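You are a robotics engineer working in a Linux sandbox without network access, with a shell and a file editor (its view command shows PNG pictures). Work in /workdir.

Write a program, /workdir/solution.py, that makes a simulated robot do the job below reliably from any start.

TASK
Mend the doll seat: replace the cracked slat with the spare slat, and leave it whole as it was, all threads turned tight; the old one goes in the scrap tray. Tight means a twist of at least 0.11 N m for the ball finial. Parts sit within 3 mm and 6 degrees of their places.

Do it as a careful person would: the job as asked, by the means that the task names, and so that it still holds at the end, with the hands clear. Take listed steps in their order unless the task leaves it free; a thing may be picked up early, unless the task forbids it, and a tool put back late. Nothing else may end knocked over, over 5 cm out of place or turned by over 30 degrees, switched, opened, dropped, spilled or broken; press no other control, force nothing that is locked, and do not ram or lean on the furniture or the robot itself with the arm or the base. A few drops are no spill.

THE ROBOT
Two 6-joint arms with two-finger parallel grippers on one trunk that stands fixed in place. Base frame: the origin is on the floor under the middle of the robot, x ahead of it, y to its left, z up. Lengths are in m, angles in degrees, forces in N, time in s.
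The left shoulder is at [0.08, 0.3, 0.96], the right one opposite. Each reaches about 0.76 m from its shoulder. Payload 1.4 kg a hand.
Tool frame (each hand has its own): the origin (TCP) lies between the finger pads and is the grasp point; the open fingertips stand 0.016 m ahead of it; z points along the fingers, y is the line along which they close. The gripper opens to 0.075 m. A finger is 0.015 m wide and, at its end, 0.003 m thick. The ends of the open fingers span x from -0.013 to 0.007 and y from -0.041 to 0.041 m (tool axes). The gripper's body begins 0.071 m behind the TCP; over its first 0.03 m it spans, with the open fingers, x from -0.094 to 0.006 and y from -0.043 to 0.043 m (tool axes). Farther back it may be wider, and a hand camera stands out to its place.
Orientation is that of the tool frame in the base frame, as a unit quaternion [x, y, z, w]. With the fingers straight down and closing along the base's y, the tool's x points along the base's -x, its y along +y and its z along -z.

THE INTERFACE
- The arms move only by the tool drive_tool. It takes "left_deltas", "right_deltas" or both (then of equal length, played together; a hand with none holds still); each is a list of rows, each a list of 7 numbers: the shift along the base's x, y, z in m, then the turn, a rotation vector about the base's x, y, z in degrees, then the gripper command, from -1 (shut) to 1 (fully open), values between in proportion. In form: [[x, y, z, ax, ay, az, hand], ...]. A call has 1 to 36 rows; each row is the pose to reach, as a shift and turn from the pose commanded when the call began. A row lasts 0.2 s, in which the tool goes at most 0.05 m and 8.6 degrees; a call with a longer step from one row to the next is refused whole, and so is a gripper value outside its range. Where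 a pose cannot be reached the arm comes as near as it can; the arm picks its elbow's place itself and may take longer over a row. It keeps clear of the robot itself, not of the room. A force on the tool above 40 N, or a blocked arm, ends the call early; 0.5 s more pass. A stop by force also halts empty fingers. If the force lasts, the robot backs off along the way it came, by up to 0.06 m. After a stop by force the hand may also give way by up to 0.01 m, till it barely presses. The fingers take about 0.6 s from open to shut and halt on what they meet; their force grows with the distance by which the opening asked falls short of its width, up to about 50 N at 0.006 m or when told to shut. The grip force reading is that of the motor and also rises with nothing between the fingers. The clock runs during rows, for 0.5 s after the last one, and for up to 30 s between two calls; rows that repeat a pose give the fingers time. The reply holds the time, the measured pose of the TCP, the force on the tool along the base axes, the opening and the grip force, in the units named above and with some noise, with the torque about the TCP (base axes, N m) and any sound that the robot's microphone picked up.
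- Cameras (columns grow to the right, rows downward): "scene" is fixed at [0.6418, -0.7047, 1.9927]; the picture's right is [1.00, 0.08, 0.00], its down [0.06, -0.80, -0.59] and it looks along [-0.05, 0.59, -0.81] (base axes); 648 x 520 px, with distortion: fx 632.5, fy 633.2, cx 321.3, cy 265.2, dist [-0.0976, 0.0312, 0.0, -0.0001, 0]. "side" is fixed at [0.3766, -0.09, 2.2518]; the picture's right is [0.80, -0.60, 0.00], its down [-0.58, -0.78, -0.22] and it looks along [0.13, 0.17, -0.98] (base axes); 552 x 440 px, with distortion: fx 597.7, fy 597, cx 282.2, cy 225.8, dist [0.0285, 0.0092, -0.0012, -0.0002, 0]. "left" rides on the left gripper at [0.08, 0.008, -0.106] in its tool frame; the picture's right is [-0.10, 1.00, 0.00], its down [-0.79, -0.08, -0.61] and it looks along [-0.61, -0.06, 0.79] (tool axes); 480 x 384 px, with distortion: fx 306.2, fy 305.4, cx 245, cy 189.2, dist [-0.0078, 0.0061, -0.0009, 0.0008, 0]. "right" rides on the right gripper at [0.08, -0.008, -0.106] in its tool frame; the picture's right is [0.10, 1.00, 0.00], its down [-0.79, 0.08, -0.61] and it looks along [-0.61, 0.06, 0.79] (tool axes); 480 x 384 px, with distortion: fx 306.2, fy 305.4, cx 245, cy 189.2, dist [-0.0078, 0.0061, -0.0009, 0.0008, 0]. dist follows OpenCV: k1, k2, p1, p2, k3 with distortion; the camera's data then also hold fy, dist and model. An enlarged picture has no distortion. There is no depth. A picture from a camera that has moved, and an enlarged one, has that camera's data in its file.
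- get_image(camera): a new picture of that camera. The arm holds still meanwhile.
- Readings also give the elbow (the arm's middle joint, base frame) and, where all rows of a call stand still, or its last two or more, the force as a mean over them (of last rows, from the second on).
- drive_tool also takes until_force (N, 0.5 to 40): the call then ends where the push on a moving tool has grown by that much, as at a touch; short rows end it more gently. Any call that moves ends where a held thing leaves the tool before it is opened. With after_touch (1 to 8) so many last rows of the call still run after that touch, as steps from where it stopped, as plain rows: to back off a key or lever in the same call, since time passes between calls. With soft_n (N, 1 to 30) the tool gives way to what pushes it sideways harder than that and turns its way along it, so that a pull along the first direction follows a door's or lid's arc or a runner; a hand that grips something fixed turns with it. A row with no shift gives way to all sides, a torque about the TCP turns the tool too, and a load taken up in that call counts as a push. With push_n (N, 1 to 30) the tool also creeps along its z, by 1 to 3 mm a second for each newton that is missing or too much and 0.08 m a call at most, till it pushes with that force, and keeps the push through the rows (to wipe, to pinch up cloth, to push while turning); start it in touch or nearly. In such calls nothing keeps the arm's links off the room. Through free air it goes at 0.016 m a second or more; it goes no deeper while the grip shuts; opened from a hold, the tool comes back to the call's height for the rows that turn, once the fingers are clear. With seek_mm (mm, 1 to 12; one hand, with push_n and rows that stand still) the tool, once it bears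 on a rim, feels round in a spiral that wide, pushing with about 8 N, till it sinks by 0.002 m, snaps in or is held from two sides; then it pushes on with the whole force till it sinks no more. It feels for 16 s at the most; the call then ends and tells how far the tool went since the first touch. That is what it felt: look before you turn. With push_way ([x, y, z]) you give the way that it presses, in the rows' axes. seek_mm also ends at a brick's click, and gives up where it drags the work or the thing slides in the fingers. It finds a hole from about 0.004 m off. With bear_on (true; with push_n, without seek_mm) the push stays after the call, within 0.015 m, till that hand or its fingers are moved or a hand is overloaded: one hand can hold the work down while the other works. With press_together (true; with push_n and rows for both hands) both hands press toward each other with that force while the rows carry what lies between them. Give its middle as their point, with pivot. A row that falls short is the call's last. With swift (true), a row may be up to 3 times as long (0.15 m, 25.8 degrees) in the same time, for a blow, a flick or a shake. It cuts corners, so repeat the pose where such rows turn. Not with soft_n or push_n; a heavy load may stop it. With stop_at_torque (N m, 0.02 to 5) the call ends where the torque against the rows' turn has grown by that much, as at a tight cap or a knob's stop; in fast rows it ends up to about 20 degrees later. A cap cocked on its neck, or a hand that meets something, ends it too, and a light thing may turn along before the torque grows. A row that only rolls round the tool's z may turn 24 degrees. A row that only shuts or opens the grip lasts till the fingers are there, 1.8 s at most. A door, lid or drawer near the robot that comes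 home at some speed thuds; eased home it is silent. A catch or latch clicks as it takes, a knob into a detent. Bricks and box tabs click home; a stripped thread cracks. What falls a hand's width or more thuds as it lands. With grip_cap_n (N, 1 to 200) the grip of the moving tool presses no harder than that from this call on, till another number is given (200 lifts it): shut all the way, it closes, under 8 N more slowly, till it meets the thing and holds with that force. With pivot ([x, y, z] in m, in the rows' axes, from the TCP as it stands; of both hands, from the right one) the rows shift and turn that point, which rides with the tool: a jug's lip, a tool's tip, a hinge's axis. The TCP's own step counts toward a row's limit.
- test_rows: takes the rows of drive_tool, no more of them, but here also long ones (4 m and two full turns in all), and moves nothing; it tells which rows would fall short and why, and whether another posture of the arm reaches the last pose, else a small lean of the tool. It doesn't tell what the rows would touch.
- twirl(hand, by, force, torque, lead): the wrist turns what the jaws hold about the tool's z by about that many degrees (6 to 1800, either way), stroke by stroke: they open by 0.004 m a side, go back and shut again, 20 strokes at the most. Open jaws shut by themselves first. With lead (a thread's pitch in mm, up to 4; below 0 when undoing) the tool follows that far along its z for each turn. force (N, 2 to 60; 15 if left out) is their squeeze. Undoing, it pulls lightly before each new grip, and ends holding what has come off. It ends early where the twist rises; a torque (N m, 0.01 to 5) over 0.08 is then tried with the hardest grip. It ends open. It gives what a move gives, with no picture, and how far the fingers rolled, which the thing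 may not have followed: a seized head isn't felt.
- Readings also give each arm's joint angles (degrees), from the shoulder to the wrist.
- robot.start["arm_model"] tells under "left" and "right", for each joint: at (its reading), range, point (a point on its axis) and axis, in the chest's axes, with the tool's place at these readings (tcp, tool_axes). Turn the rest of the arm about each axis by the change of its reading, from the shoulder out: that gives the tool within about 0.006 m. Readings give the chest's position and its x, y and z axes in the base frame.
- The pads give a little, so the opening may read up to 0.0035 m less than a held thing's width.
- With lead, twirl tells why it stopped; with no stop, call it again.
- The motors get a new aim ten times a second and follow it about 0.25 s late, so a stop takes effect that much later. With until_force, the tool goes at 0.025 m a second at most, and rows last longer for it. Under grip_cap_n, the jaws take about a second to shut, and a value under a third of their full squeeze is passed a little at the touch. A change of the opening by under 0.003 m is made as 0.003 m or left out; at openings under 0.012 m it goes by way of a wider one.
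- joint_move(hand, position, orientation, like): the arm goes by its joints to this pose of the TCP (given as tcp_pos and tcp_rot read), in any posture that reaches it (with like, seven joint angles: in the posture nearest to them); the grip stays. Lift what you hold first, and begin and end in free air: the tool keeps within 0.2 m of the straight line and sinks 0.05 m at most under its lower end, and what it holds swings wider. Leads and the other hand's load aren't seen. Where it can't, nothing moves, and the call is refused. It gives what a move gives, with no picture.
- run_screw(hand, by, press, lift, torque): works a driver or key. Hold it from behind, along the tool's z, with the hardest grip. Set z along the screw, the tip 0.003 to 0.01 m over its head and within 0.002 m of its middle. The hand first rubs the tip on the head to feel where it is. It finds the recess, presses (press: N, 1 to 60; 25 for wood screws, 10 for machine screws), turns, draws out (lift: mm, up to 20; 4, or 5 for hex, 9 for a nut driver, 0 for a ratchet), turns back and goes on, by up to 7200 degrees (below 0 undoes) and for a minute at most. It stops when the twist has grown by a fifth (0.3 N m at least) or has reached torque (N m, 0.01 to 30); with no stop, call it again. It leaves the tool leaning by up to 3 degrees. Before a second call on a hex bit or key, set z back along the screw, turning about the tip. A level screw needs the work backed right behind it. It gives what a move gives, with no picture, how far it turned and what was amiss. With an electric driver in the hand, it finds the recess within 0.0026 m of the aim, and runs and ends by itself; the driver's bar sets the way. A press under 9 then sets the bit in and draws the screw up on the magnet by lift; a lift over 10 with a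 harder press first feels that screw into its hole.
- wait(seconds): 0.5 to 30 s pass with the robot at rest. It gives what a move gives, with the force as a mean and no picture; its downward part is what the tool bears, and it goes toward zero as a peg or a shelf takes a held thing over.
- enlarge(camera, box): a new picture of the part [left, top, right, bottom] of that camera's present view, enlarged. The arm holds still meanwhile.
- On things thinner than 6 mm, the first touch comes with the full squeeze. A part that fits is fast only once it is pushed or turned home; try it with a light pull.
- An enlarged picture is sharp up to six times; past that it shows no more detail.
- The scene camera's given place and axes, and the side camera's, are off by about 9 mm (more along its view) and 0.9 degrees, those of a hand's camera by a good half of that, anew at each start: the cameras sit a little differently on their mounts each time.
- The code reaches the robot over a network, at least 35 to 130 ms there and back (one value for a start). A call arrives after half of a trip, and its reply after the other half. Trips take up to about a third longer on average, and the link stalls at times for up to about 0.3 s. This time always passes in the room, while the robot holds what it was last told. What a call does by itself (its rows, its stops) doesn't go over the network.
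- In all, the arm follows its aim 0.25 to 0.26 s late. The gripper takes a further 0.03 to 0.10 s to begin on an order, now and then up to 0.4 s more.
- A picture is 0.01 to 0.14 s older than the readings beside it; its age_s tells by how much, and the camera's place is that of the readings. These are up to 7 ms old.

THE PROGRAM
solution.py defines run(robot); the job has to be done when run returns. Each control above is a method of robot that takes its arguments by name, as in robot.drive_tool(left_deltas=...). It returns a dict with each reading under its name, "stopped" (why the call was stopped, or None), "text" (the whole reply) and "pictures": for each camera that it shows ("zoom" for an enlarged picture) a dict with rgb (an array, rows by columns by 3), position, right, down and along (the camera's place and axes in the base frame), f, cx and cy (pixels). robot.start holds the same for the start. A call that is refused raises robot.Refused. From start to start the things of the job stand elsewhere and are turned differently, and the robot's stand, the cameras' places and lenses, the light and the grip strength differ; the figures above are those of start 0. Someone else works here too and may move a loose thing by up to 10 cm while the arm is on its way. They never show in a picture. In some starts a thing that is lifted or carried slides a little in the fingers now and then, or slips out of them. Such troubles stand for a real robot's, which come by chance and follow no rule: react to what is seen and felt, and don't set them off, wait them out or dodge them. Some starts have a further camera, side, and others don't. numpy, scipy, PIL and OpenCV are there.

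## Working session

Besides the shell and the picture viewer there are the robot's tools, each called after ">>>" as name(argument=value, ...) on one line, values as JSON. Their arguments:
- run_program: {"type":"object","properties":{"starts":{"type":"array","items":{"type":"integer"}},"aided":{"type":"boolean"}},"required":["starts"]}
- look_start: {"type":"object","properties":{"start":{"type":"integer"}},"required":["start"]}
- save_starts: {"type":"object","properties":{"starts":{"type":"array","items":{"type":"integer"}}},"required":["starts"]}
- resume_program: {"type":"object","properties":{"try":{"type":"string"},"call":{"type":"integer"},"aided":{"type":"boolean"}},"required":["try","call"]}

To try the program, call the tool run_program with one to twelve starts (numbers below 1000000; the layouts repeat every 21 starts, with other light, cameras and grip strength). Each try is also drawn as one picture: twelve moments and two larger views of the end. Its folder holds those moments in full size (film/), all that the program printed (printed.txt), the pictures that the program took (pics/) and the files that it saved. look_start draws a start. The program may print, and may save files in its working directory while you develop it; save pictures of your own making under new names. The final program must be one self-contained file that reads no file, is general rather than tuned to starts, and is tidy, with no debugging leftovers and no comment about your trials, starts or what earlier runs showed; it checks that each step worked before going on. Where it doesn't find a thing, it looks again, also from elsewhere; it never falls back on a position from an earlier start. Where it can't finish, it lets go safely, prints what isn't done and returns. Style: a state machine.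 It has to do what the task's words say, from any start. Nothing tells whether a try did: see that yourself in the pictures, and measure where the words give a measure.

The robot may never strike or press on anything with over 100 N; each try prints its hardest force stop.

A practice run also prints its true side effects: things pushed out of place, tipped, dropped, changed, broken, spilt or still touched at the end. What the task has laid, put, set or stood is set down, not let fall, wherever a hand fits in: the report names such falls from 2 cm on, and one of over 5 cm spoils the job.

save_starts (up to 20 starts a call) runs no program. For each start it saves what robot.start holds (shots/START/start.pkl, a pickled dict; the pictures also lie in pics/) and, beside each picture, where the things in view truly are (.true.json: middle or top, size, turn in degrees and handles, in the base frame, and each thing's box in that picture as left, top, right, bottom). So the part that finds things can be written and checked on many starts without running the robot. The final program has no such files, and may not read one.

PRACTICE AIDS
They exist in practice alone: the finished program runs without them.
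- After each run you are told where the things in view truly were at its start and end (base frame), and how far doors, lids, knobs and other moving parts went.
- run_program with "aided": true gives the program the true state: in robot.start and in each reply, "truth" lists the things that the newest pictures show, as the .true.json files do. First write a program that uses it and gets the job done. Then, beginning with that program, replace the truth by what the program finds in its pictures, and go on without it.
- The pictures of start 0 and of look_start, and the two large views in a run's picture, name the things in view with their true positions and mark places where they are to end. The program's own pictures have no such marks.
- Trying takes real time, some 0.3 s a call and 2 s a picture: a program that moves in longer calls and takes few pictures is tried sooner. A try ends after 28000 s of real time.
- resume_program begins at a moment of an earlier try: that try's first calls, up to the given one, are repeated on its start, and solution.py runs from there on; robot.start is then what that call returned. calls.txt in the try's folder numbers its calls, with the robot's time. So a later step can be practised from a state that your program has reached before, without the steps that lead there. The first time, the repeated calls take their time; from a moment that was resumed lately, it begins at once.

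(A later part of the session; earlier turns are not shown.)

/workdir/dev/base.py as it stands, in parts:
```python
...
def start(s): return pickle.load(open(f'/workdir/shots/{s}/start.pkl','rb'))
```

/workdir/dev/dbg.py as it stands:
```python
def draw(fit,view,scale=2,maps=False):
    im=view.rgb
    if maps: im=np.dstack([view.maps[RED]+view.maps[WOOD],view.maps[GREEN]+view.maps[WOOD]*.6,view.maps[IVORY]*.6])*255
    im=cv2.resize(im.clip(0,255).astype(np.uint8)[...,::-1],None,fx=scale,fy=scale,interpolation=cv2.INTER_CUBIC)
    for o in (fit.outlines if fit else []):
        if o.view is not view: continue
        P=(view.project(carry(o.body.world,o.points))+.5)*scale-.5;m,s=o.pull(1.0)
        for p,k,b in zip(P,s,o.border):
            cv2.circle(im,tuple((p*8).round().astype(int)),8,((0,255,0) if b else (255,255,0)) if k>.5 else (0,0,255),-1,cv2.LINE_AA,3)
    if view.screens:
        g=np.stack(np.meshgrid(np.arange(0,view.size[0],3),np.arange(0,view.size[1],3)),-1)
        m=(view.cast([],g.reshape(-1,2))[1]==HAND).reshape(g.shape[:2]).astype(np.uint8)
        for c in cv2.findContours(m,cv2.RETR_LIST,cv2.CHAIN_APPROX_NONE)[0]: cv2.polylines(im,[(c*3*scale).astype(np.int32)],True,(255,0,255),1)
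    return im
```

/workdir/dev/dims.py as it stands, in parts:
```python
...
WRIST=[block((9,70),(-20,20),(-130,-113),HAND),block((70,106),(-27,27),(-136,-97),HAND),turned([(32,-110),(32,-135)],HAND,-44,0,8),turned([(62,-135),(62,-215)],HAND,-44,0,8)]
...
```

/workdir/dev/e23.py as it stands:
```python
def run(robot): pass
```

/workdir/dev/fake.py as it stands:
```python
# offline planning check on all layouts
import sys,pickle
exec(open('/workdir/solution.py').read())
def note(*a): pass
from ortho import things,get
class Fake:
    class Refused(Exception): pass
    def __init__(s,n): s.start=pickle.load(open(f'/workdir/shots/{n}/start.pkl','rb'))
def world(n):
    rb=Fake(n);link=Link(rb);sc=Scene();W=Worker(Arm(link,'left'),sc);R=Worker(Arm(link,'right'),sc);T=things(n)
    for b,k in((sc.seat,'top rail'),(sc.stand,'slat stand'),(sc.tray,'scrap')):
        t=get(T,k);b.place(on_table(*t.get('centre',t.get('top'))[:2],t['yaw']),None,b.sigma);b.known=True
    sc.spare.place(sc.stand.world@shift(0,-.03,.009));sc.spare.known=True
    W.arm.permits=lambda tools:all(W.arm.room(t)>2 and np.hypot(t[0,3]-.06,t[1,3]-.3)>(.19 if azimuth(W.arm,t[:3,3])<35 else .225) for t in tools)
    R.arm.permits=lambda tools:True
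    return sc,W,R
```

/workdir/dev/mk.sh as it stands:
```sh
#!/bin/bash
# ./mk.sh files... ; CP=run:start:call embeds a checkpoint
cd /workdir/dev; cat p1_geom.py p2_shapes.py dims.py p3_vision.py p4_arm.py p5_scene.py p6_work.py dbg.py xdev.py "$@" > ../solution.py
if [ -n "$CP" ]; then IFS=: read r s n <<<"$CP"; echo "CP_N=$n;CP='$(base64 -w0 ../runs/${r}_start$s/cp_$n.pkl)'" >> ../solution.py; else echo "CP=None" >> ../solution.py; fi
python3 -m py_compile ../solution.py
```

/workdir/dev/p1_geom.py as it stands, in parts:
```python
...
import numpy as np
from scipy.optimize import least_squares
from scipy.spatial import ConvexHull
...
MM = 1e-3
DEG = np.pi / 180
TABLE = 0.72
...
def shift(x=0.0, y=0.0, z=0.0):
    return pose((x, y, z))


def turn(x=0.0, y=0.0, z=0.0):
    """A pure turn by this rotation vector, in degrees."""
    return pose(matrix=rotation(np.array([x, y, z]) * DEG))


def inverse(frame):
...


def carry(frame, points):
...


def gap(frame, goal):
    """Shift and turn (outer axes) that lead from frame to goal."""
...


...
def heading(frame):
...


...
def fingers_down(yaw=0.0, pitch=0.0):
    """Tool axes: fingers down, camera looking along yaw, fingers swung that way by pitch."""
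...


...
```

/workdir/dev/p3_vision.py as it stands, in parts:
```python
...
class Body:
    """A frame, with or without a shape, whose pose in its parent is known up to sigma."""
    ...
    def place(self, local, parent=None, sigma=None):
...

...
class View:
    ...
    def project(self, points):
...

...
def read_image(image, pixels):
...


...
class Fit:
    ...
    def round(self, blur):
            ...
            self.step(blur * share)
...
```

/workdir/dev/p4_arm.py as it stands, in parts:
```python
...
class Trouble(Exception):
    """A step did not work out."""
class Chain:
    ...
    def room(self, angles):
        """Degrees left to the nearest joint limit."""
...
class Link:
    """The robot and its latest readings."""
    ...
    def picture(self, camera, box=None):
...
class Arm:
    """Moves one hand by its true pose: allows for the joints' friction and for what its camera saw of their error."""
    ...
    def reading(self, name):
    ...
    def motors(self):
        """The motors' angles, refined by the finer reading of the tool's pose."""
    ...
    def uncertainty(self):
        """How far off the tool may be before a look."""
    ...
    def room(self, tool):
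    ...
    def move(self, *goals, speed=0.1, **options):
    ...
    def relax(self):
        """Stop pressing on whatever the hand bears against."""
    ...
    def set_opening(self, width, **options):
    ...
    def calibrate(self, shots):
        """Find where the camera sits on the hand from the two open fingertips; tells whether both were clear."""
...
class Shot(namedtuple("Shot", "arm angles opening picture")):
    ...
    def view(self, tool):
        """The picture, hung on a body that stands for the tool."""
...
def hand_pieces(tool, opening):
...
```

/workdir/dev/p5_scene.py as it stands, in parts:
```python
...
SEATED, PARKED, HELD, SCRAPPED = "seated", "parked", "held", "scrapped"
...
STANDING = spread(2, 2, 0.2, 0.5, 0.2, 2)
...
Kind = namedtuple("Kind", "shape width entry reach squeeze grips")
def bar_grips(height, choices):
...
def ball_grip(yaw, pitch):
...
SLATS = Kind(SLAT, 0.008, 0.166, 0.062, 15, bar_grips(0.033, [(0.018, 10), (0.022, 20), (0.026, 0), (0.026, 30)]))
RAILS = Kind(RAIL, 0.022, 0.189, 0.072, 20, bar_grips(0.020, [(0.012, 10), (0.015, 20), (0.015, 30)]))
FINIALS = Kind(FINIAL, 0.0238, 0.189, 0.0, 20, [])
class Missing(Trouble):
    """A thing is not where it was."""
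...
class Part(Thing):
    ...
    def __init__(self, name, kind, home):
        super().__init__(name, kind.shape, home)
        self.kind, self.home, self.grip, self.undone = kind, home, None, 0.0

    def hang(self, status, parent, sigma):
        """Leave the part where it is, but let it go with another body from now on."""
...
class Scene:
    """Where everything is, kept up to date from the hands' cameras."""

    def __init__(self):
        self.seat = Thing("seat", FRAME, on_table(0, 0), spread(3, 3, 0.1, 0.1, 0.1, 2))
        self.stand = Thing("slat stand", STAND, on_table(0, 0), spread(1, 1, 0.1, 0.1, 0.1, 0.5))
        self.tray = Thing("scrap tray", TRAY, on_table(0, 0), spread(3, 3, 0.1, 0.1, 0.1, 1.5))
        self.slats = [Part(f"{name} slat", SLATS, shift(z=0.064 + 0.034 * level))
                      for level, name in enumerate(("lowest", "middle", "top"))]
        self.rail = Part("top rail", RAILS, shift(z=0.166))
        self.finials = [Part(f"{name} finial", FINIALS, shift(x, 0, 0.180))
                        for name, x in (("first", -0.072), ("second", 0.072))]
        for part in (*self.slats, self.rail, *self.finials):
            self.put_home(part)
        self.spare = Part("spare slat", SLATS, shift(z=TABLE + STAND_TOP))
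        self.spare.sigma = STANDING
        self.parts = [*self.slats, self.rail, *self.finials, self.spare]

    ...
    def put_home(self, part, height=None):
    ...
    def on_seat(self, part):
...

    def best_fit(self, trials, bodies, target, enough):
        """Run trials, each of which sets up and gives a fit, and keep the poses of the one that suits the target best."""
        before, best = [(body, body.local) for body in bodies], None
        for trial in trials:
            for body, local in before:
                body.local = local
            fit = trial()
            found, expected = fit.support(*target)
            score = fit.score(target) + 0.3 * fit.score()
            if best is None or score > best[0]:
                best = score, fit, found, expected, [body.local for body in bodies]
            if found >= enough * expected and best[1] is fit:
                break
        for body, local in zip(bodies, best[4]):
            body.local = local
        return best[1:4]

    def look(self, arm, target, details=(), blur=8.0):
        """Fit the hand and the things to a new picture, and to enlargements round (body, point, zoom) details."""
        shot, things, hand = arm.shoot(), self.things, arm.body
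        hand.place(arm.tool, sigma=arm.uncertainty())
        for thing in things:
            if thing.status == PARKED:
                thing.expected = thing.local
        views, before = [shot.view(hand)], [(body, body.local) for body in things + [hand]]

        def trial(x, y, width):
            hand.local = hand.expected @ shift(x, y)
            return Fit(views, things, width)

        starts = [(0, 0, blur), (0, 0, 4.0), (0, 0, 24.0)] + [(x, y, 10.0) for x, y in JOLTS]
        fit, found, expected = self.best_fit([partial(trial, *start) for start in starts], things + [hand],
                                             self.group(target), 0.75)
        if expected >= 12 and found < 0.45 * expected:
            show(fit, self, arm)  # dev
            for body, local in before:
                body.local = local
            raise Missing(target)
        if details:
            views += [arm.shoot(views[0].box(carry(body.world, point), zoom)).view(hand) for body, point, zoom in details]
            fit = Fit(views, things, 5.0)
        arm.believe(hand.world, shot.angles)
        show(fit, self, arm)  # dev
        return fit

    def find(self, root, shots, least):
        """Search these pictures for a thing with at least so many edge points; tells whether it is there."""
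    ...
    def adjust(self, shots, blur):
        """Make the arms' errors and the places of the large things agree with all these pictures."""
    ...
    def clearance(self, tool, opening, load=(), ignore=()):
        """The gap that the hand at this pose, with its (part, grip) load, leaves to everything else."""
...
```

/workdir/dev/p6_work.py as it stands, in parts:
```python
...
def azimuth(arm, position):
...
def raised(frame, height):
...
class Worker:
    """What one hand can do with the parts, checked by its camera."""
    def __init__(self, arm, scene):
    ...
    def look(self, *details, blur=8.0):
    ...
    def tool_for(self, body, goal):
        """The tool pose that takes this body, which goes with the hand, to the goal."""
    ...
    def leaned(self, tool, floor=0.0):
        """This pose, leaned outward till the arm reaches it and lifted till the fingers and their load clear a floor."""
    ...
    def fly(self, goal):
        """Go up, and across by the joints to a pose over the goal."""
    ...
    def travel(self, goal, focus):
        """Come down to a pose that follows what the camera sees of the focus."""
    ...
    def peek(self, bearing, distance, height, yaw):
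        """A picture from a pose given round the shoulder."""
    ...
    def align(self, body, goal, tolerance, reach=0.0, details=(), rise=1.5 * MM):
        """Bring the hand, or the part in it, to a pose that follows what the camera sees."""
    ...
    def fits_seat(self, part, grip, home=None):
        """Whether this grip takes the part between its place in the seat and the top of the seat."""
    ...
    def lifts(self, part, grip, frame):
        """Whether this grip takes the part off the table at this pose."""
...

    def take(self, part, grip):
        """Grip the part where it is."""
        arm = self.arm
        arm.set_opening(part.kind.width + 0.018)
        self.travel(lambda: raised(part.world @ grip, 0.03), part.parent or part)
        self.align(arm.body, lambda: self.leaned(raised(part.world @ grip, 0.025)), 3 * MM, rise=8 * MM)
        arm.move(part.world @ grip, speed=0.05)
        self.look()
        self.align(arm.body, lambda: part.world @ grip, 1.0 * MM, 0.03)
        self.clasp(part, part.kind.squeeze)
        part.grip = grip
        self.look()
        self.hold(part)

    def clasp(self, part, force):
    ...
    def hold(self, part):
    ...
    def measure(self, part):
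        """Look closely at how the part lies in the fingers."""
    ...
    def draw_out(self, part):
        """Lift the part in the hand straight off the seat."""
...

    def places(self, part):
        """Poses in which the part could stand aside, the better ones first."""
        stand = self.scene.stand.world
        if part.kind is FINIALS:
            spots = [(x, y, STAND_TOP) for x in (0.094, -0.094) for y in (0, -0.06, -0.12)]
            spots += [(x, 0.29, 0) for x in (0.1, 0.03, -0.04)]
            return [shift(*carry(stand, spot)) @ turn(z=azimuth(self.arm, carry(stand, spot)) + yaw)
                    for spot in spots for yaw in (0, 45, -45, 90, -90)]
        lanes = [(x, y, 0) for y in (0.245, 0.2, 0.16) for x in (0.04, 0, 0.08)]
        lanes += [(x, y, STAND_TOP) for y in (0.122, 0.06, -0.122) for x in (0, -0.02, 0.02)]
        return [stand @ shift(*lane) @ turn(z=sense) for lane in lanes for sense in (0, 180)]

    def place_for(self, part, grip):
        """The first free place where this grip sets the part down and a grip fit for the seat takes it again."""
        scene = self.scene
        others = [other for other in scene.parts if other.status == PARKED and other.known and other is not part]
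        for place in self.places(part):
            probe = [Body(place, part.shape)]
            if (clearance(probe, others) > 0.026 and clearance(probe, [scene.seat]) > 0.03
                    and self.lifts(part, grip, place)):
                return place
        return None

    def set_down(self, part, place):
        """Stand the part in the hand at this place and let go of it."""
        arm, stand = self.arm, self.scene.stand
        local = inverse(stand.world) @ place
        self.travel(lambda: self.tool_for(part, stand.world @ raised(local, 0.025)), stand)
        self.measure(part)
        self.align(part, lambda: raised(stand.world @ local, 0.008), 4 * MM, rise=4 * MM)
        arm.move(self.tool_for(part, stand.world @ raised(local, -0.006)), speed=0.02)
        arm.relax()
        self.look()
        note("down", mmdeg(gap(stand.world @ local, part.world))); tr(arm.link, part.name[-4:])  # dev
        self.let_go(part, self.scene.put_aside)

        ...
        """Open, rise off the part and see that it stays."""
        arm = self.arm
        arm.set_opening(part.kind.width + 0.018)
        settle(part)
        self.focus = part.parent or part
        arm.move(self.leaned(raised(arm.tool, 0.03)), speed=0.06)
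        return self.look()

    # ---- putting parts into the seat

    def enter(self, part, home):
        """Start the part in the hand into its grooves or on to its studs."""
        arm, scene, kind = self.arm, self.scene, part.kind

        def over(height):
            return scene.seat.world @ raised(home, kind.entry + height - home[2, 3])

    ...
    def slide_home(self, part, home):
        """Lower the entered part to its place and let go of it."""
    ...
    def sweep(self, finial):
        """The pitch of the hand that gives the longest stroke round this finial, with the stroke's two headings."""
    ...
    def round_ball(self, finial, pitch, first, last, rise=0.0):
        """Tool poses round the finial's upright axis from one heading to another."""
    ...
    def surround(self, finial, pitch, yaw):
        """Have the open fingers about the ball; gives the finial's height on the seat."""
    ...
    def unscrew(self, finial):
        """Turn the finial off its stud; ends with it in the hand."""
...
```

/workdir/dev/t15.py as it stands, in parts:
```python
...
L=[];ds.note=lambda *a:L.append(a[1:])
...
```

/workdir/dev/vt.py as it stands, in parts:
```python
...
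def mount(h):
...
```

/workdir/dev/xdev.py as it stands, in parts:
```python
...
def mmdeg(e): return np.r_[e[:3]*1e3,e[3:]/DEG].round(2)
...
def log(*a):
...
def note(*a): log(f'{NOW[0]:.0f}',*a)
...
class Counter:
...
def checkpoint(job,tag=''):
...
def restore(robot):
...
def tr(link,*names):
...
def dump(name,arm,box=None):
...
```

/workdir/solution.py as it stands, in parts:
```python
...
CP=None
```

View /workdir/v/a.png

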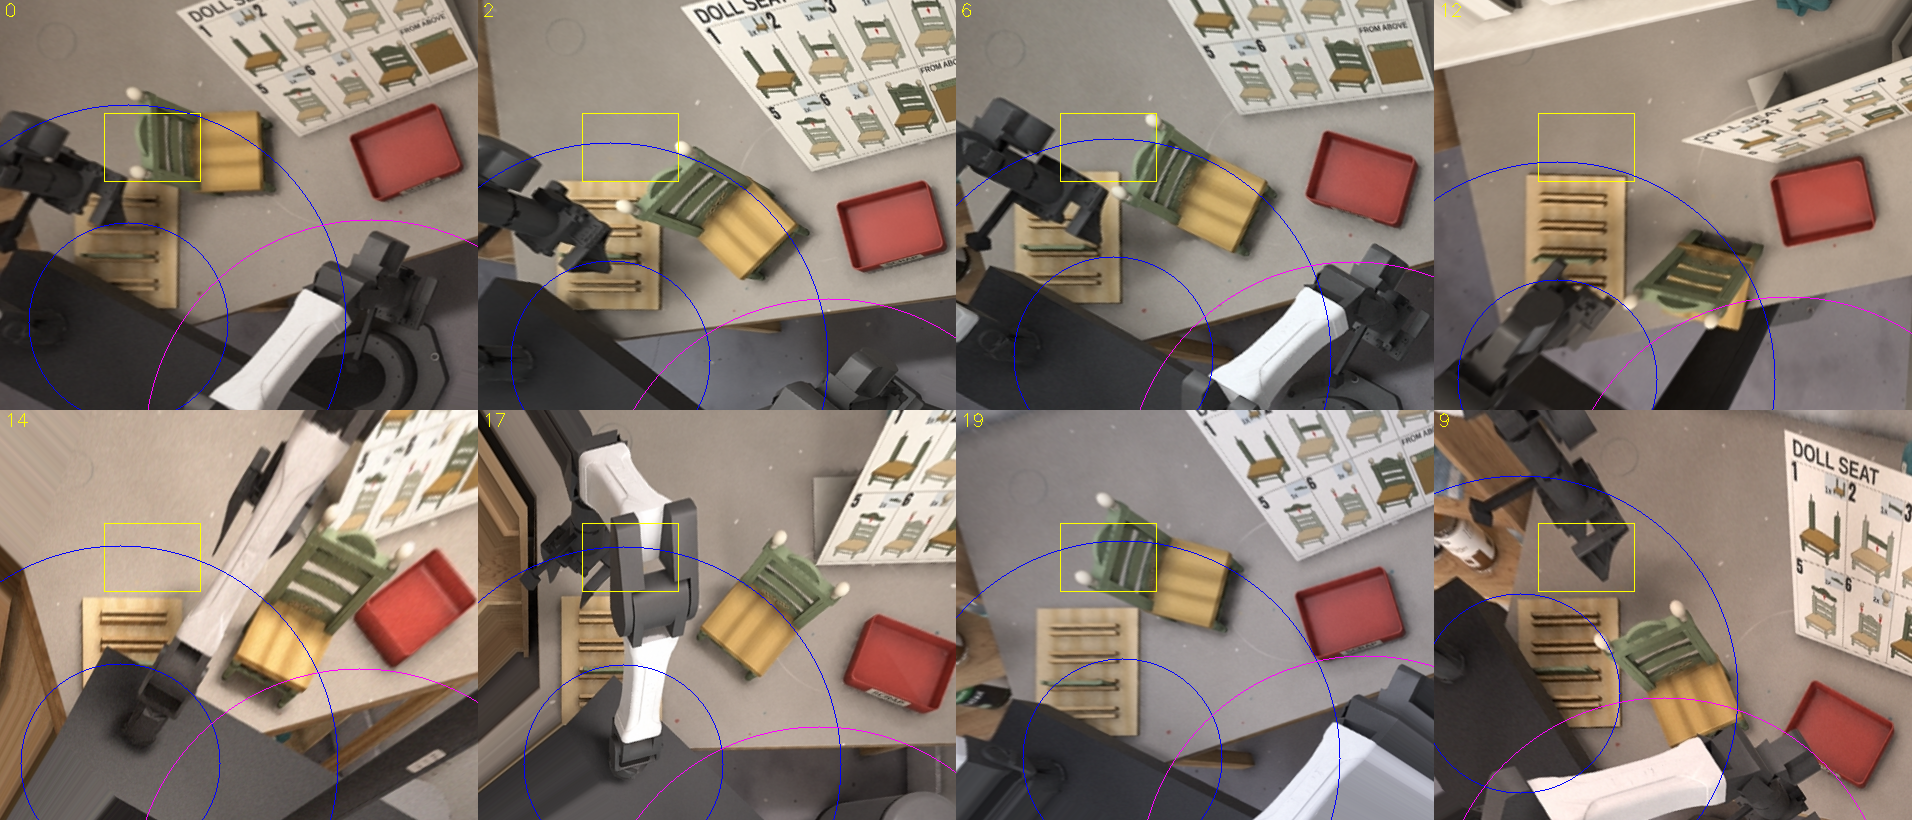

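```bash
cd /workdir/dev; python3 - <<'EOF'
s=open('p6_work.py').read()
s=s.replace("for x in (0.094, -0.094) for y in (0, -0.06, -0.12)]","for x in (0.093, -0.093) for y in (0.09, 0.025, -0.09)]")
s=s.replace("clearance(probe, others) > 0.026","clearance(probe, others) > 0.012")
s=s.replace('''        """The first free place where this grip sets the part down and a grip fit for the seat takes it again."""''','''        """The first free place where this grip sets the part down and the usual ones take it again."""''')
s=s.replace('''                    and self.lifts(part, grip, place)):''','''                    and self.lifts(part, grip, place)
                    and any(self.lifts(part, usual, place) for usual in part.kind.grips[:2] or [grip])):''')
open('p6_work.py','w').write(s)
s=open('p5_scene.py').read()
s=s.replace('''RAILS = Kind(''','''END_GRIPS = bar_grips(0.031, [(0, 0), (-0.02, 0), (-0.04, 0), (-0.04, -12), (-0.045, -24), (-0.045, -36)])
RAILS = Kind(''')
s=s.replace('''    def __init__(self):
        self.seat''','''    def __init__(self, arms):
        self.arms = arms
        self.seat''')
s=s.replace('''        hand.place(arm.tool, sigma=arm.uncertainty())
''','''        for other in self.arms:
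            other.body.sigma = None
        hand.place(arm.tool, sigma=arm.uncertainty())
''')
s=s.replace('''        views, before = [shot.view(hand)], [(body, body.local) for body in things + [hand]]
''','''        views, before = [shot.view(hand)], [(body, body.local) for body in things + [hand]]
        views[0].screens += self.other_hands(arm)
''')
s=s.replace('''    def best_fit(''','''    def other_hands(self, arm):
        """The bodies that make up the other hand, as it stands now."""
        hands = [(Body(other.tool, WRIST), other.opening) for other in self.arms if other is not arm]
        return [body for hand, opening in hands for body in (hand, *hand_pieces(hand, opening))]

    def best_fit(''')
open('p5_scene.py','w').write(s)
s=open('fake.py').read()
s=s.replace("sc=Scene();W=Worker(Arm(link,'left'),sc);R=Worker(Arm(link,'right'),sc)","A=[Arm(link,'left'),Arm(link,'right')];sc=Scene(A);W=Worker(A[0],sc);R=Worker(A[1],sc)")
open('fake.py','w').write(s)
s=open('ds.py').read().replace('Scene()','Scene([])');open('ds.py','w').write(s)
s=open('t15.py').read().replace('Scene()','Scene([])');open('t15.py','w').write(s)
EOF
./mk.sh e23.py; python3 t18.py | cut -c1-130
cat > t20.py <<'EOF'
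from fake import *
sc,W,R=world(0);L=W.arm;Rr=R.arm
print(L.chain.limits/DEG)
def under(back,pitch): return shift(z=.034)@turn(x=180)@shift(-back,0,.024)@fingers_down(0,pitch)
def hand(T,op): h=Body(T,WRIST);return [h,*hand_pieces(h,op)]
for gi,gl in enumerate(SLATS.grips[::2]):
  for back,pitch in((.045,30),(.045,40),(.045,50),(.05,40),(-.03,40),(-.04,30)):
    gr=under(back,pitch);c=clearance(hand(gl,.026),hand(gr,.04));best=[]
    for x in(.36,.40,.44,.48):
     for z in(1.02,1.08,1.14):
      for yaw in(-10,0,10):
       for up in(0,15,30,45):
        H=shift(x,0,z)@turn(z=yaw)@turn(y=up)@turn(x=-90)
        best.append((round(min(L.room(H@gl),Rr.room(H@gr),Rr.room(H@gr@shift(z=-.06)),L.room(H@gl@shift(z=-.05)))),x,z,yaw,up))
    print(gi,back,pitch,round(c*1e3),sorted(best)[::-1][:3])
EOF
python3 t20.py
```

```text
0 p0(93,90,156) p20(93,25,15) g0(40,245,-0) g0(40,200,-0) g0(40,160,-0) g0 spare [] 1.6
1 p0(93,90,-5) p30(93,25,30) g0(40,245,0) g0(40,200,0) g0(40,160,0) g0 spare [] 1.3
2 p0(93,90,27) p30(93,25,23) g0(40,245,0) g0(40,200,0) g0(40,160,0) g0 spare [0, 1, 2, 3, 4, 5, 6, 7] 1.7
3 p0(93,90,-2) p30(93,25,-10) g0(40,245,-0) g0(40,200,-0) g0(40,160,-0) g0 spare [0, 2, 4] 1.5
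4 p0(93,90,-3) p20(93,25,-14) g0(40,245,-0) g0(40,200,-0) g0(40,160,-0) g0 spare [] 1.4
5 p0(93,90,11) p10(93,25,2) g0(40,245,0) g0(40,200,0) g0(40,160,0) g0 spare [] 1.6
6 p0(93,90,171) p30(93,25,-11) g0(40,245,0) g0(40,200,0) g0(40,160,0) g0 spare [0, 1, 2, 3, 4, 5, 7] 1.9
7 p0(93,90,16) p30(93,25,9) g0(40,245,0) g0(40,200,0) g0(40,160,0) g0 spare [] 1.4
8 p0(93,90,8) p10(93,25,-1) g0(40,245,0) g0(40,200,0) g0(40,160,0) g0 spare [] 1.6
9 p0(93,90,-7) p20(93,25,26) g0(40,245,0) g0(40,200,0) g0(40,160,0) g0 spare [] 1.5
10 p0(93,90,21) p30(93,25,15) g0(40,245,0) g0(40,200,0) g0(40,160,0) g0 spare [] 1.5
11 p0(93,90,23) p30(93,25,18) g0(40,245,0) g0(40,200,0) g0(40,160,0) g0 spare [] 1.7
12 p10(93,90,26) p36(93,25,23) g0(40,200,0) g0(40,160,0) g0(0,122,0) g0 spare [0, 1, 2, 3, 4, 5, 6] 1.6
13 p0(93,90,148) p20(93,25,5) g0(40,245,0) g0(40,200,0) g0(40,160,0) g0 spare [] 1.5
14 p10(93,90,23) p30(93,25,18) g0(40,245,0) g0(40,200,0) g0(40,160,0) g0 spare [0, 1, 2, 3, 4, 5, 6] 1.5
15 p0(93,-90,23) p30(93,90,5) g0(40,245,0) g0(40,200,0) g0(40,160,0) g0 spare [0, 2, 4] 1.7
16 p0(93,90,-0) p30(93,25,-10) g0(40,245,0) g0(40,200,0) g0(40,160,0) g0 spare [] 1.4
17 p20(93,90,30) p20(93,25,27) gNone(40,245,0) g4(40,200,0) g4(40,160,0) gNone spare [] 1.7
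18 p0(93,90,2) p0(93,25,-8) g0(40,245,0) g0(40,200,0) g0(40,160,0) g0 spare [] 1.7
19 p0(93,25,172) p30(93,90,39) g0(40,245,-0) g0(40,200,-0) g0(40,160,-0) g0 spare [] 1.5
20 p20(93,90,14) p30(93,25,9) g4(40,245,0) g2(40,200,0) g2(40,160,0) gNone spare [0, 2, 4, 5, 6] 1.6
[[-148.  173.]
 [ -88.  118.]
 [   2.  175.]
 [ -88.   88.]
 [   2.  178.]
 [-118.  118.]]
0 0.045 30 8 [(28, 0.4, 1.14, 10, 0), (28, 0.4, 1.08, 10, 0), (28, 0.36, 1.14, 10, 0)]
0 0.045 40 6 [(28, 0.4, 1.14, 10, 0), (28, 0.36, 1.14, 10, 0), (27, 0.44, 1.14, 10, 0)]
0 0.045 50 6 [(28, 0.4, 1.14, 10, 0), (27, 0.44, 1.14, 10, 0), (26, 0.48, 1.14, 10, 0)]
0 0.05 40 11 [(28, 0.4, 1.14, 10, 0), (28, 0.36, 1.14, 10, 0), (27, 0.44, 1.14, 10, 0)]
0 -0.03 40 25 [(28, 0.4, 1.14, 10, 0), (28, 0.4, 1.08, 10, 0), (28, 0.36, 1.14, 10, 0)]
0 -0.04 30 36 [(28, 0.4, 1.14, 10, 0), (28, 0.4, 1.08, 10, 0), (28, 0.36, 1.14, 10, 0)]
1 0.045 30 6 [(28, 0.48, 1.14, 10, 0), (28, 0.48, 1.08, 10, 0), (28, 0.44, 1.14, 10, 0)]
1 0.045 40 5 [(28, 0.48, 1.14, 10, 0), (28, 0.48, 1.08, 10, 0), (28, 0.44, 1.14, 10, 0)]
1 0.045 50 5 [(28, 0.48, 1.14, 10, 0), (28, 0.48, 1.08, 10, 0), (28, 0.44, 1.14, 10, 0)]
1 0.05 40 9 [(28, 0.48, 1.14, 10, 0), (28, 0.48, 1.08, 10, 0), (28, 0.44, 1.14, 10, 0)]
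1 -0.03 40 28 [(28, 0.48, 1.14, 10, 0), (28, 0.48, 1.08, 10, 0), (28, 0.44, 1.14, 10, 0)]
1 -0.04 30 37 [(28, 0.48, 1.14, 10, 0), (28, 0.48, 1.08, 10, 0), (28, 0.44, 1.14, 10, 0)]
2 0.045 30 2 [(19, 0.36, 1.14, 10, 0), (19, 0.36, 1.08, 10, 0), (17, 0.4, 1.14, 10, 0)]
2 0.045 40 2 [(19, 0.36, 1.14, 10, 0), (17, 0.4, 1.14, 10, 0), (17, 0.4, 1.08, 10, 0)]
2 0.045 50 2 [(19, 0.36, 1.14, 10, 0), (17, 0.4, 1.14, 10, 0), (17, 0.4, 1.08, 10, 0)]
2 0.05 40 3 [(19, 0.36, 1.14, 10, 0), (17, 0.4, 1.14, 10, 0), (17, 0.4, 1.08, 10, 0)]
2 -0.03 40 32 [(19, 0.36, 1.14, 10, 0), (19, 0.36, 1.08, 10, 0), (19, 0.36, 1.02, 10, 0)]
2 -0.04 30 40 [(19, 0.36, 1.14, 10, 0), (19, 0.36, 1.08, 10, 0), (19, 0.36, 1.02, 10, 0)]
3 0.045 30 4 [(28, 0.48, 1.14, 10, 0), (28, 0.48, 1.14, 0, 0), (28, 0.48, 1.08, 10, 0)]
3 0.045 40 3 [(28, 0.48, 1.14, 10, 0), (28, 0.48, 1.14, 0, 0), (28, 0.48, 1.08, 10, 0)]
3 0.045 50 4 [(28, 0.48, 1.14, 10, 0), (28, 0.48, 1.14, 0, 0), (28, 0.48, 1.08, 10, 0)]
3 0.05 40 7 [(28, 0.48, 1.14, 10, 0), (28, 0.48, 1.14, 0, 0), (28, 0.48, 1.08, 10, 0)]
3 -0.03 40 30 [(28, 0.48, 1.14, 10, 0), (28, 0.48, 1.14, 0, 0), (28, 0.48, 1.08, 10, 0)]
3 -0.04 30 38 [(28, 0.48, 1.14, 10, 0), (28, 0.48, 1.14, 0, 0), (28, 0.48, 1.08, 10, 0)]
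```

```bash
cd /workdir/dev; cat > t21.py <<'EOF'
from fake import *
def under(back,pitch): return shift(z=.034)@turn(x=180)@shift(-back,0,.024)@fingers_down(0,pitch)
for n in range(21):
    sc,W,R=world(n);a=R.arm;c=sc.tray.world[:3,3];az=azimuth(a,c);o=[]
    p=sc.spare
    for back,pitch,hd in((-.04,20,90),(-.04,20,-90),(-.04,30,60),(-.04,30,-60),(-.04,40,0),(.05,40,0),(.05,30,0)):
        g=under(back,pitch);p.status=HELD;p.place(inverse(g),a.body);best=None
        for d in(0,.01,.02,.03,.04):
            place=shift(*c)@turn(z=az)@shift(-d)@turn(z=hd)@shift(z=.038)@turn(x=180)
            try: T=R.leaned(place@g,TABLE+.005)
            except Trouble: continue
            S=T@inverse(g);ends=carry(inverse(sc.tray.world)@S,[[-.066,0,.017],[.066,0,.017]])
            if (np.abs(ends[:,:2])>[.085,.06]).any(): continue
            lean=np.linalg.norm(gap(place@g,T)[3:])/DEG
            best=(round(lean),round(ends[:,2].mean()*1e3-8),round(sc.clearance(T,.026,ignore=[p])*1e3))
        o.append(best)
    print(n,round(np.hypot(c[0]-.08,c[1]+.3),3),o)
EOF
python3 t21.py
```

```text
0 0.637 [(24, 16, 4), (24, 16, -1), (24, 28, 20), (15, 24, 13), (12, 27, -4), (0, 14, 4), (0, 14, 6)]
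1 0.589 [(12, 15, 6), (12, 15, 1), (15, 24, 12), (6, 18, 12), (0, 14, 2), (0, 14, 4), (0, 14, 5)]
2 0.665 [(30, 16, 3), (30, 16, -2), (33, 32, 16), (24, 28, 14), (21, 36, -7), (0, 14, 4), (6, 21, 4)]
3 0.669 [(30, 16, 3), (30, 16, -3), (30, 31, 15), (24, 28, 10), None, None, None]
4 0.584 [(9, 15, 6), (9, 15, -1), (9, 20, 15), (3, 16, 10), None, None, None]
5 0.561 [(6, 15, 7), (6, 15, 6), None, (0, 14, 7), (0, 14, 0), (0, 14, 5), (0, 14, 6)]
6 0.651 [(24, 16, 0), (24, 16, 4), (21, 27, 15), (24, 28, 15), None, None, None]
7 0.602 [(12, 15, 0), (12, 15, 6), (6, 18, 12), (15, 24, 16), None, None, None]
8 0.551 [(3, 14, 7), (3, 14, 5), (3, 16, 10), (0, 14, 7), None, None, None]
9 0.561 [(3, 14, 7), (3, 14, 1), (3, 16, 10), (0, 14, 7), None, None, None]
10 0.637 [(24, 16, 4), (24, 16, 0), (24, 28, 20), (15, 24, 13), (12, 27, -4), (0, 14, 4), (0, 14, 6)]
11 0.641 [(30, 16, 3), (33, 16, 3), None, (18, 25, 14), (6, 21, 4), (0, 14, 3), (0, 14, 4)]
12 0.708 [(39, 15, 1), (39, 15, -6), (45, 36, 12), (36, 34, 4), (36, 49, -3), None, (18, 33, 2)]
13 0.572 [(9, 15, 6), (9, 15, 6), None, (3, 16, 10), (0, 14, 0), (0, 14, 6), (0, 14, 6)]
14 0.642 [(30, 16, 3), (30, 16, 3), None, (21, 27, 17), (9, 24, -4), (0, 14, 1), (0, 14, 3)]
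15 0.694 [(39, 15, 2), (39, 15, -4), (42, 36, 15), (33, 32, 11), (27, 42, -3), (3, 17, 4), (12, 27, 4)]
16 0.647 [(24, 16, 3), (24, 16, 3), (21, 27, 15), (21, 27, 15), None, None, None]
17 0.655 [(24, 16, 2), (24, 16, 4), (24, 28, 11), (24, 28, 15), None, None, None]
18 0.539 [(0, 14, 7), (0, 14, 1), (0, 14, 7), (0, 14, 7), None, None, None]
19 0.606 [(12, 15, 6), (12, 15, -1), (15, 24, 17), (9, 20, 14), None, None, None]
20 0.665 [(33, 16, 3), (33, 16, 0), None, (27, 30, 16), (15, 30, -7), (0, 14, 2), (3, 17, 4)]
```

```bash
cd /workdir/dev; cat > p7_job.py <<'EOF'


# ---------------------------------------------------------------- the job

# Where the hands look from: bearing and distance from the shoulder, height, heading of the camera.
LEFT_VIEWS = [(40, 0.34, 0.98, 0), (45, 0.33, 1.02, -95), (20, 0.28, 1.03, -55), (-20, 0.27, 1.03, 0),
              (-15, 0.30, 1.02, 95), (20, 0.36, 1.02, 110)]
RIGHT_VIEWS = [(30, 0.42, 1.0, 10), (20, 0.36, 1.0, 0), (35, 0.42, 1.0, 30), (15, 0.38, 1.0, 50)]
RIGHT_REST = (0, 0.3, 1.0, 0)
UPSIDE_DOWN = shift(z=0.034) @ turn(x=180)


class Job:
    """The state machine: what is known of the parts decides which step comes next."""

    def __init__(self, robot):
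        self.link = Link(robot)
        self.scene = Scene([Arm(self.link, side) for side in ("left", "right")])
        self.left, self.right = (Worker(arm, self.scene) for arm in self.scene.arms)
        self.cracked = self.seat_place = None

    def in_the_way(self):
        """The parts that must come off before the cracked slat, in that order."""
        scene = self.scene
        return [*scene.finials, scene.rail, *scene.slats[:scene.slats.index(self.cracked):-1]]

    def next_step(self):
        scene = self.scene
        if self.seat_place is None:
            return self.survey,
        if self.cracked is None:
            return self.find_crack,
        if self.cracked.status != SCRAPPED:
            for part in self.in_the_way():
                if part.status != PARKED:
                    return (self.remove if part.status == SEATED else self.park), part
            if self.cracked.status == SEATED:
                return self.remove, self.cracked
            if self.cracked.status == PARKED:
                return self.fetch, self.cracked
            return (self.scrap if scene.held(self.right.arm) else self.hand_over), self.cracked
        for part in [scene.spare, *self.in_the_way()[::-1]]:
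            if part.status == PARKED:
                return self.fetch, part
            if part.status == HELD:
                return (self.park if self.left.home_for(part) is None else self.fit), part
            if part.kind is FINIALS and not part.tight:
                return self.left.screw, part
        return None

    # ---- states

    def survey(self):
        """Look over the table with both hands and find the seat, the stand, the spare and the tray."""
        scene = self.scene
        left = [self.left.peek(*view) for view in LEFT_VIEWS]
        right = [self.right.peek(*view) for view in RIGHT_VIEWS]
        self.right.peek(*RIGHT_REST)
        dumpshots(left + right)  # dev
        for shots in (left, right):
            good = shots[0].arm.calibrate(shots)
            note("calibrate", good, shots[0].arm.mount[:3, 3] * 1e3)  # dev
        for thing, shots, least in ((scene.stand, left, 60), (scene.seat, left, 60), (scene.tray, right, 40)):
            if not scene.find(thing, shots, least):
                raise Missing(thing)
        if scene.stand.world[:2, 1] @ (scene.stand.world[:2, 3] - self.left.arm.chain.points[0][:2]) < 0:
            scene.stand.place(scene.stand.local @ turn(z=180), sigma=scene.stand.sigma)
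        for blur in (20.0, 10.0):
            scene.adjust(left + right, blur)
        if not scene.find(scene.spare, left, 10):
            raise Missing(scene.spare)
        scene.spare.place(scene.spare.local @ turn(z=180 * (scene.spare.local[:3, 0] @ scene.stand.local[:3, 0] < 0)), sigma=STANDING)
        self.seat_place = scene.seat.world

    def find_crack(self):
        """See which slat has a line across its face."""
        scene = self.scene
        scores = self.left.blemishes(scene.slats)
        note("crack", scores)  # dev
        self.cracked = scene.slats[0]
        scene.spare.home = self.cracked.home

    def remove(self, part):
        if part.kind is FINIALS:
            self.left.unscrew(part)
        else:
            grip = next((grip for grip in part.kind.grips if self.left.fits_seat(part, grip)), None)
            if grip is None:
                raise Trouble(f"the {part.name} is out of reach")
            self.left.take(part, grip)
        self.left.draw_out(part)

    def park(self, part):
        place = self.left.place_for(part, inverse(part.local))
        if place is None:
            raise Trouble(f"there is no room for the {part.name}")
        note("place", mmdeg(gap(np.eye(4), inverse(self.scene.stand.world) @ place)))  # dev
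        self.left.set_down(part, place)

    def fetch(self, part):
        self.left.take(part, self.left.grip_for(part))
        self.left.lift(part)

    def fit(self, part):
        home = self.left.home_for(part)
        self.left.enter(part, home)
        if part.kind is FINIALS:
            self.scene.put_home(part, self.scene.on_seat(part)[2, 3])
        else:
            self.left.slide_home(part, home)

    def hand_over(self, slat):
        """Pass the slat, held flat between the shoulders, to the hand that reaches the tray."""
        left, right = self.left, self.right
        held = inverse(slat.local)
        grip = max((turn(z=sense) @ UPSIDE_DOWN @ shift(0.035, 0, 0.024) @ fingers_down(0, 20) for sense in (0, 180)),
                   key=lambda grip: grip[:3, 0] @ held[:3, 0])
        sense = turn(z=180 * (held[0, 0] > 0))
        meeting = max((shift(x, 0, 1.1) @ turn(z=yaw) @ turn(x=-90) @ sense for x in (0.38, 0.42, 0.46) for yaw in (0, 10)),
                      key=lambda frame: min(left.arm.room(frame @ held), right.arm.room(frame @ grip)))
        left.focus = right.focus = slat
        left.fly(meeting @ held)
        left.measure(slat)
        right.arm.set_opening(0.045)
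        right.fly(slat.world @ grip @ shift(z=-0.08))
        right.look(blur=24.0)
        for distance in (0.04, 0.0):
            right.arm.move(slat.world @ grip @ shift(z=-distance), speed=0.05)
            right.look()
        right.align(right.arm.body, lambda: slat.world @ grip, 3 * MM, rise=2.5 * MM)
        right.clasp(slat, slat.kind.squeeze)
        right.look()
        left.arm.set_opening(0.04)
        right.hold(slat)
        left.arm.move(left.arm.tool @ shift(z=-0.07), speed=0.06)
        left.peek(*LEFT_VIEWS[0])
        right.measure(slat)

    def scrap(self, slat):
        """Set the slat down in the tray."""
        self.right.lay_in_tray(slat)
        self.right.peek(*RIGHT_REST)
EOF
python3 - <<'EOF'
s=open('p6_work.py').read()
s=s.replace('''    def take(self, part, grip):''','''    def home_for(self, part):
        """The place in the seat, one or the other way round, to which the hand can take the part that it holds."""
        grip = inverse(part.local)
        if part.kind is FINIALS:
            return part.home @ turn(z=self.sweep(part)[2] + 180 - heading(self.scene.seat.world) - heading(grip))
        return next((home for home in (part.home, part.home @ turn(z=180)) if self.fits_seat(part, grip, home)), None)

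    def grip_for(self, part):
        """A grip for the parked part: one that also serves at the seat, else one nearer its far end."""
        if part.kind is FINIALS:
            pitch = self.sweep(part)[0]
            grips = [part.grip] + [ball_grip(yaw, pitch) for yaw in range(0, 360, 30)]
        else:
            homes = part.home, part.home @ turn(z=180)
            grips = [grip for home in homes for grip in part.kind.grips if self.fits_seat(part, grip, home)] + END_GRIPS
        for grip in grips:
            if self.lifts(part, grip, part.world):
                return grip
        raise Trouble(f"the {part.name} is out of reach")

    def take(self, part, grip):''')
s=s.replace('''    def places(self, part):''','''    def lift(self, part):
        """Lift the part in the hand off the table."""
        self.arm.move(raised(self.arm.tool, 0.03), speed=0.04)
        self.look()

    def places(self, part):''')
s=s.replace('''        self.travel(lambda: self.tool_for(part, stand.world @ raised(local, 0.025)), stand)
''','''        part.grip = inverse(part.local)
        self.travel(lambda: self.tool_for(part, stand.world @ raised(local, 0.025)), stand)
''')
s=s.replace('''        part.grip = grip
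''','')
s=s.replace('''    # ---- putting parts into the seat''','''    def lay_in_tray(self, slat):
        """Stand the slat, which is held by its lower edge, on its back in the tray, and let go of it."""
        arm, scene, tray = self.arm, self.scene, self.scene.tray

        def tool(place, height):
            return self.leaned(self.tool_for(slat, tray.world @ place), TABLE + 0.004 + height)

        def room(place):
            try:
                return scene.clearance(tool(place, 0.012), 0.024, [(slat, inverse(slat.local))]) - 0.1 * np.linalg.norm(place[:2, 3])
            except Trouble:
                return -1.0

        out = turn(z=azimuth(arm, tray.world[:3, 3]) - heading(tray.world))
        place = max((out @ shift(-back, side) @ turn(z=yaw) @ UPSIDE_DOWN for back in (0, 0.02)
                     for side in (-0.015, 0, 0.015) for yaw in (-105, -90, -75, 75, 90, 105)), key=room)
        note("tray place", mmdeg(gap(UPSIDE_DOWN, place)), room(place))  # dev
        self.travel(lambda: tool(place, 0.045), tray)
        self.measure(slat)
        arm.move(tool(place, 0.012), speed=0.04)
        self.look()
        arm.move(tool(place, -0.004), speed=0.02)
        arm.relax()
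        self.look()
        tr(arm.link, "crack")  # dev
        arm.set_opening(0.03)
        slat.hang(SCRAPPED, None, None)
        slat.known = False
        arm.move(arm.tool @ shift(z=-0.015), self.leaned(raised(arm.tool @ shift(z=-0.03), 0.05)), speed=0.05)
        self.look()

    def blemishes(self, slats):
        """For each seated slat, how strongly a line across its face stands out."""
        arm, scene = self.arm, self.scene
        middle = carry(scene.seat.world, [0, 0, 0.118])
        tools = [shift(*middle) @ fingers_down(heading(scene.seat.world) + side + askew, 25) @ shift(0.017, 0, -0.15)
                 for askew in (0, -20, 20, -35, 35) for side in (-90, 90)]
        self.focus = scene.seat
        self.fly(next((tool for tool in tools if arm.room(tool) > 8), tools[0]))
        self.look(blur=16.0)
        view = self.look((scene.seat, (0, 0, 0.118), 2.5)).views[-1]
        cv2.imwrite("crack.png", view.rgb[..., ::-1])  # dev
        scores = []
        for slat in slats:
            side = np.sign(carry(inverse(slat.world), view.camera.world[:3, 3])[1])
            x, z = np.meshgrid(np.arange(-0.05, 0.05, 0.0005), np.arange(0.011, 0.023, 0.0005))
            points = carry(slat.world, np.dstack([x, np.full_like(x, side * 0.004), z]))
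            face = np.log(read_image(cv2.GaussianBlur(view.rgb, (0, 0), 1.2), view.project(points)) + 10)
            cv2.imwrite(f"face{len(scores)}.png", np.exp(face)[..., ::-1])  # dev
            unevenness = np.linalg.norm(face - median_filter(face, (1, 25, 1)), axis=2)
            scores.append(float(np.median(unevenness.max(1))))
        return scores

    # ---- putting parts into the seat''')
s+='''
    def screw(self, finial):
        pass
'''
open('p6_work.py','w').write(s)
s=open('p1_geom.py').read()
s=s.replace("from scipy.optimize","from scipy.ndimage import median_filter\nfrom scipy.optimize")
open('p1_geom.py','w').write(s)
s=open('p5_scene.py').read()
s=s.replace("self.kind, self.home, self.grip, self.undone = kind, home, None, 0.0","self.kind, self.home, self.grip = kind, home, None\n        self.undone, self.tight = 0.0, True")
open('p5_scene.py','w').write(s)
s=open('mk.sh').read().replace('p6_work.py dbg.py','p6_work.py p7_job.py dbg.py');open('mk.sh','w').write(s)
open('xdev.py','a').write('''
def dumpshots(shots):
    pickle.dump(([(s.arm.side,s.angles,s.opening,dict(s.picture)) for s in shots],{k:v for k,v in shots[0].arm.link.robot.start.items()}),open('shots.pkl','wb'))
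def drive(robot,until=None,job=None):
    j=job or (restore(robot) if CP else Job(Counter(robot)))
    try:
        while True:
            st=j.next_step()
            if st is None: break
            tag=st[0].__name__+' '+' '.join(getattr(a,'name','') for a in st[1:])
            if until and until in tag: break
            checkpoint(j,tag);st[0](*st[1:])
    except Exception as e:
        log('EXC',traceback.format_exc()[-1500:]);print('EXC',repr(e)[:200])
        return None
    checkpoint(j,'end');log(PROF);return j
''')
EOF
cat > e24.py <<'EOF'
def run(robot):
    j=drive(robot,'remove')
    if j is None: return
    W=j.left;arm=W.arm;sc=j.scene
    def st(tag):
        j.link.picture('left');log(tag,'M',arm.reading('moment'),'F',arm.reading('force'),'lag',(arm.aim-arm.motors())/DEG,'op',arm.opening);tr(j.link,'finial','frame')
    try:
      for f,grip,press in zip(sc.finials,(20,20),(12,2)):
        pitch,first,last=W.sweep(f);mid=(first+last)/2;arm.set_opening(.04);log('FINIAL',f.name,pitch,first,last)
        W.travel(lambda: shift(*f.world[:3,3])@shift(z=.03)@ball_grip(mid,pitch),sc.seat);W.surround(f,pitch,mid);W.clasp(f,35);P=np.array([0,0,-12.])
        arm.move(*W.round_ball(f,pitch,mid,mid+.5),push=P,rest=2);st('start')
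        y=mid
        for k in range(10):
            arm.move(*W.round_ball(f,pitch,y,y+4),push=P,rest=2);y+=4;st(f'undo {y-mid}')
        arm.relax();arm.set_opening(.037);arm.move(raised(arm.tool,.002));W.look();W.surround(f,pitch,y);W.clasp(f,grip);P=np.array([0,0,-press])
        for k in range(22):
            arm.move(*W.round_ball(f,pitch,y,y-4),push=P,rest=2);y-=4;st(f'do {y-mid}')
        arm.relax();st('relaxed');arm.set_opening(.037);arm.move(W.leaned(raised(arm.tool,.03)));W.look(blur=20);st('open')
    except Exception as e: log('EXC',traceback.format_exc()[-1500:]);print('EXC',repr(e)[:200])
EOF
./mk.sh e24.py
```

```text
(no output)
```

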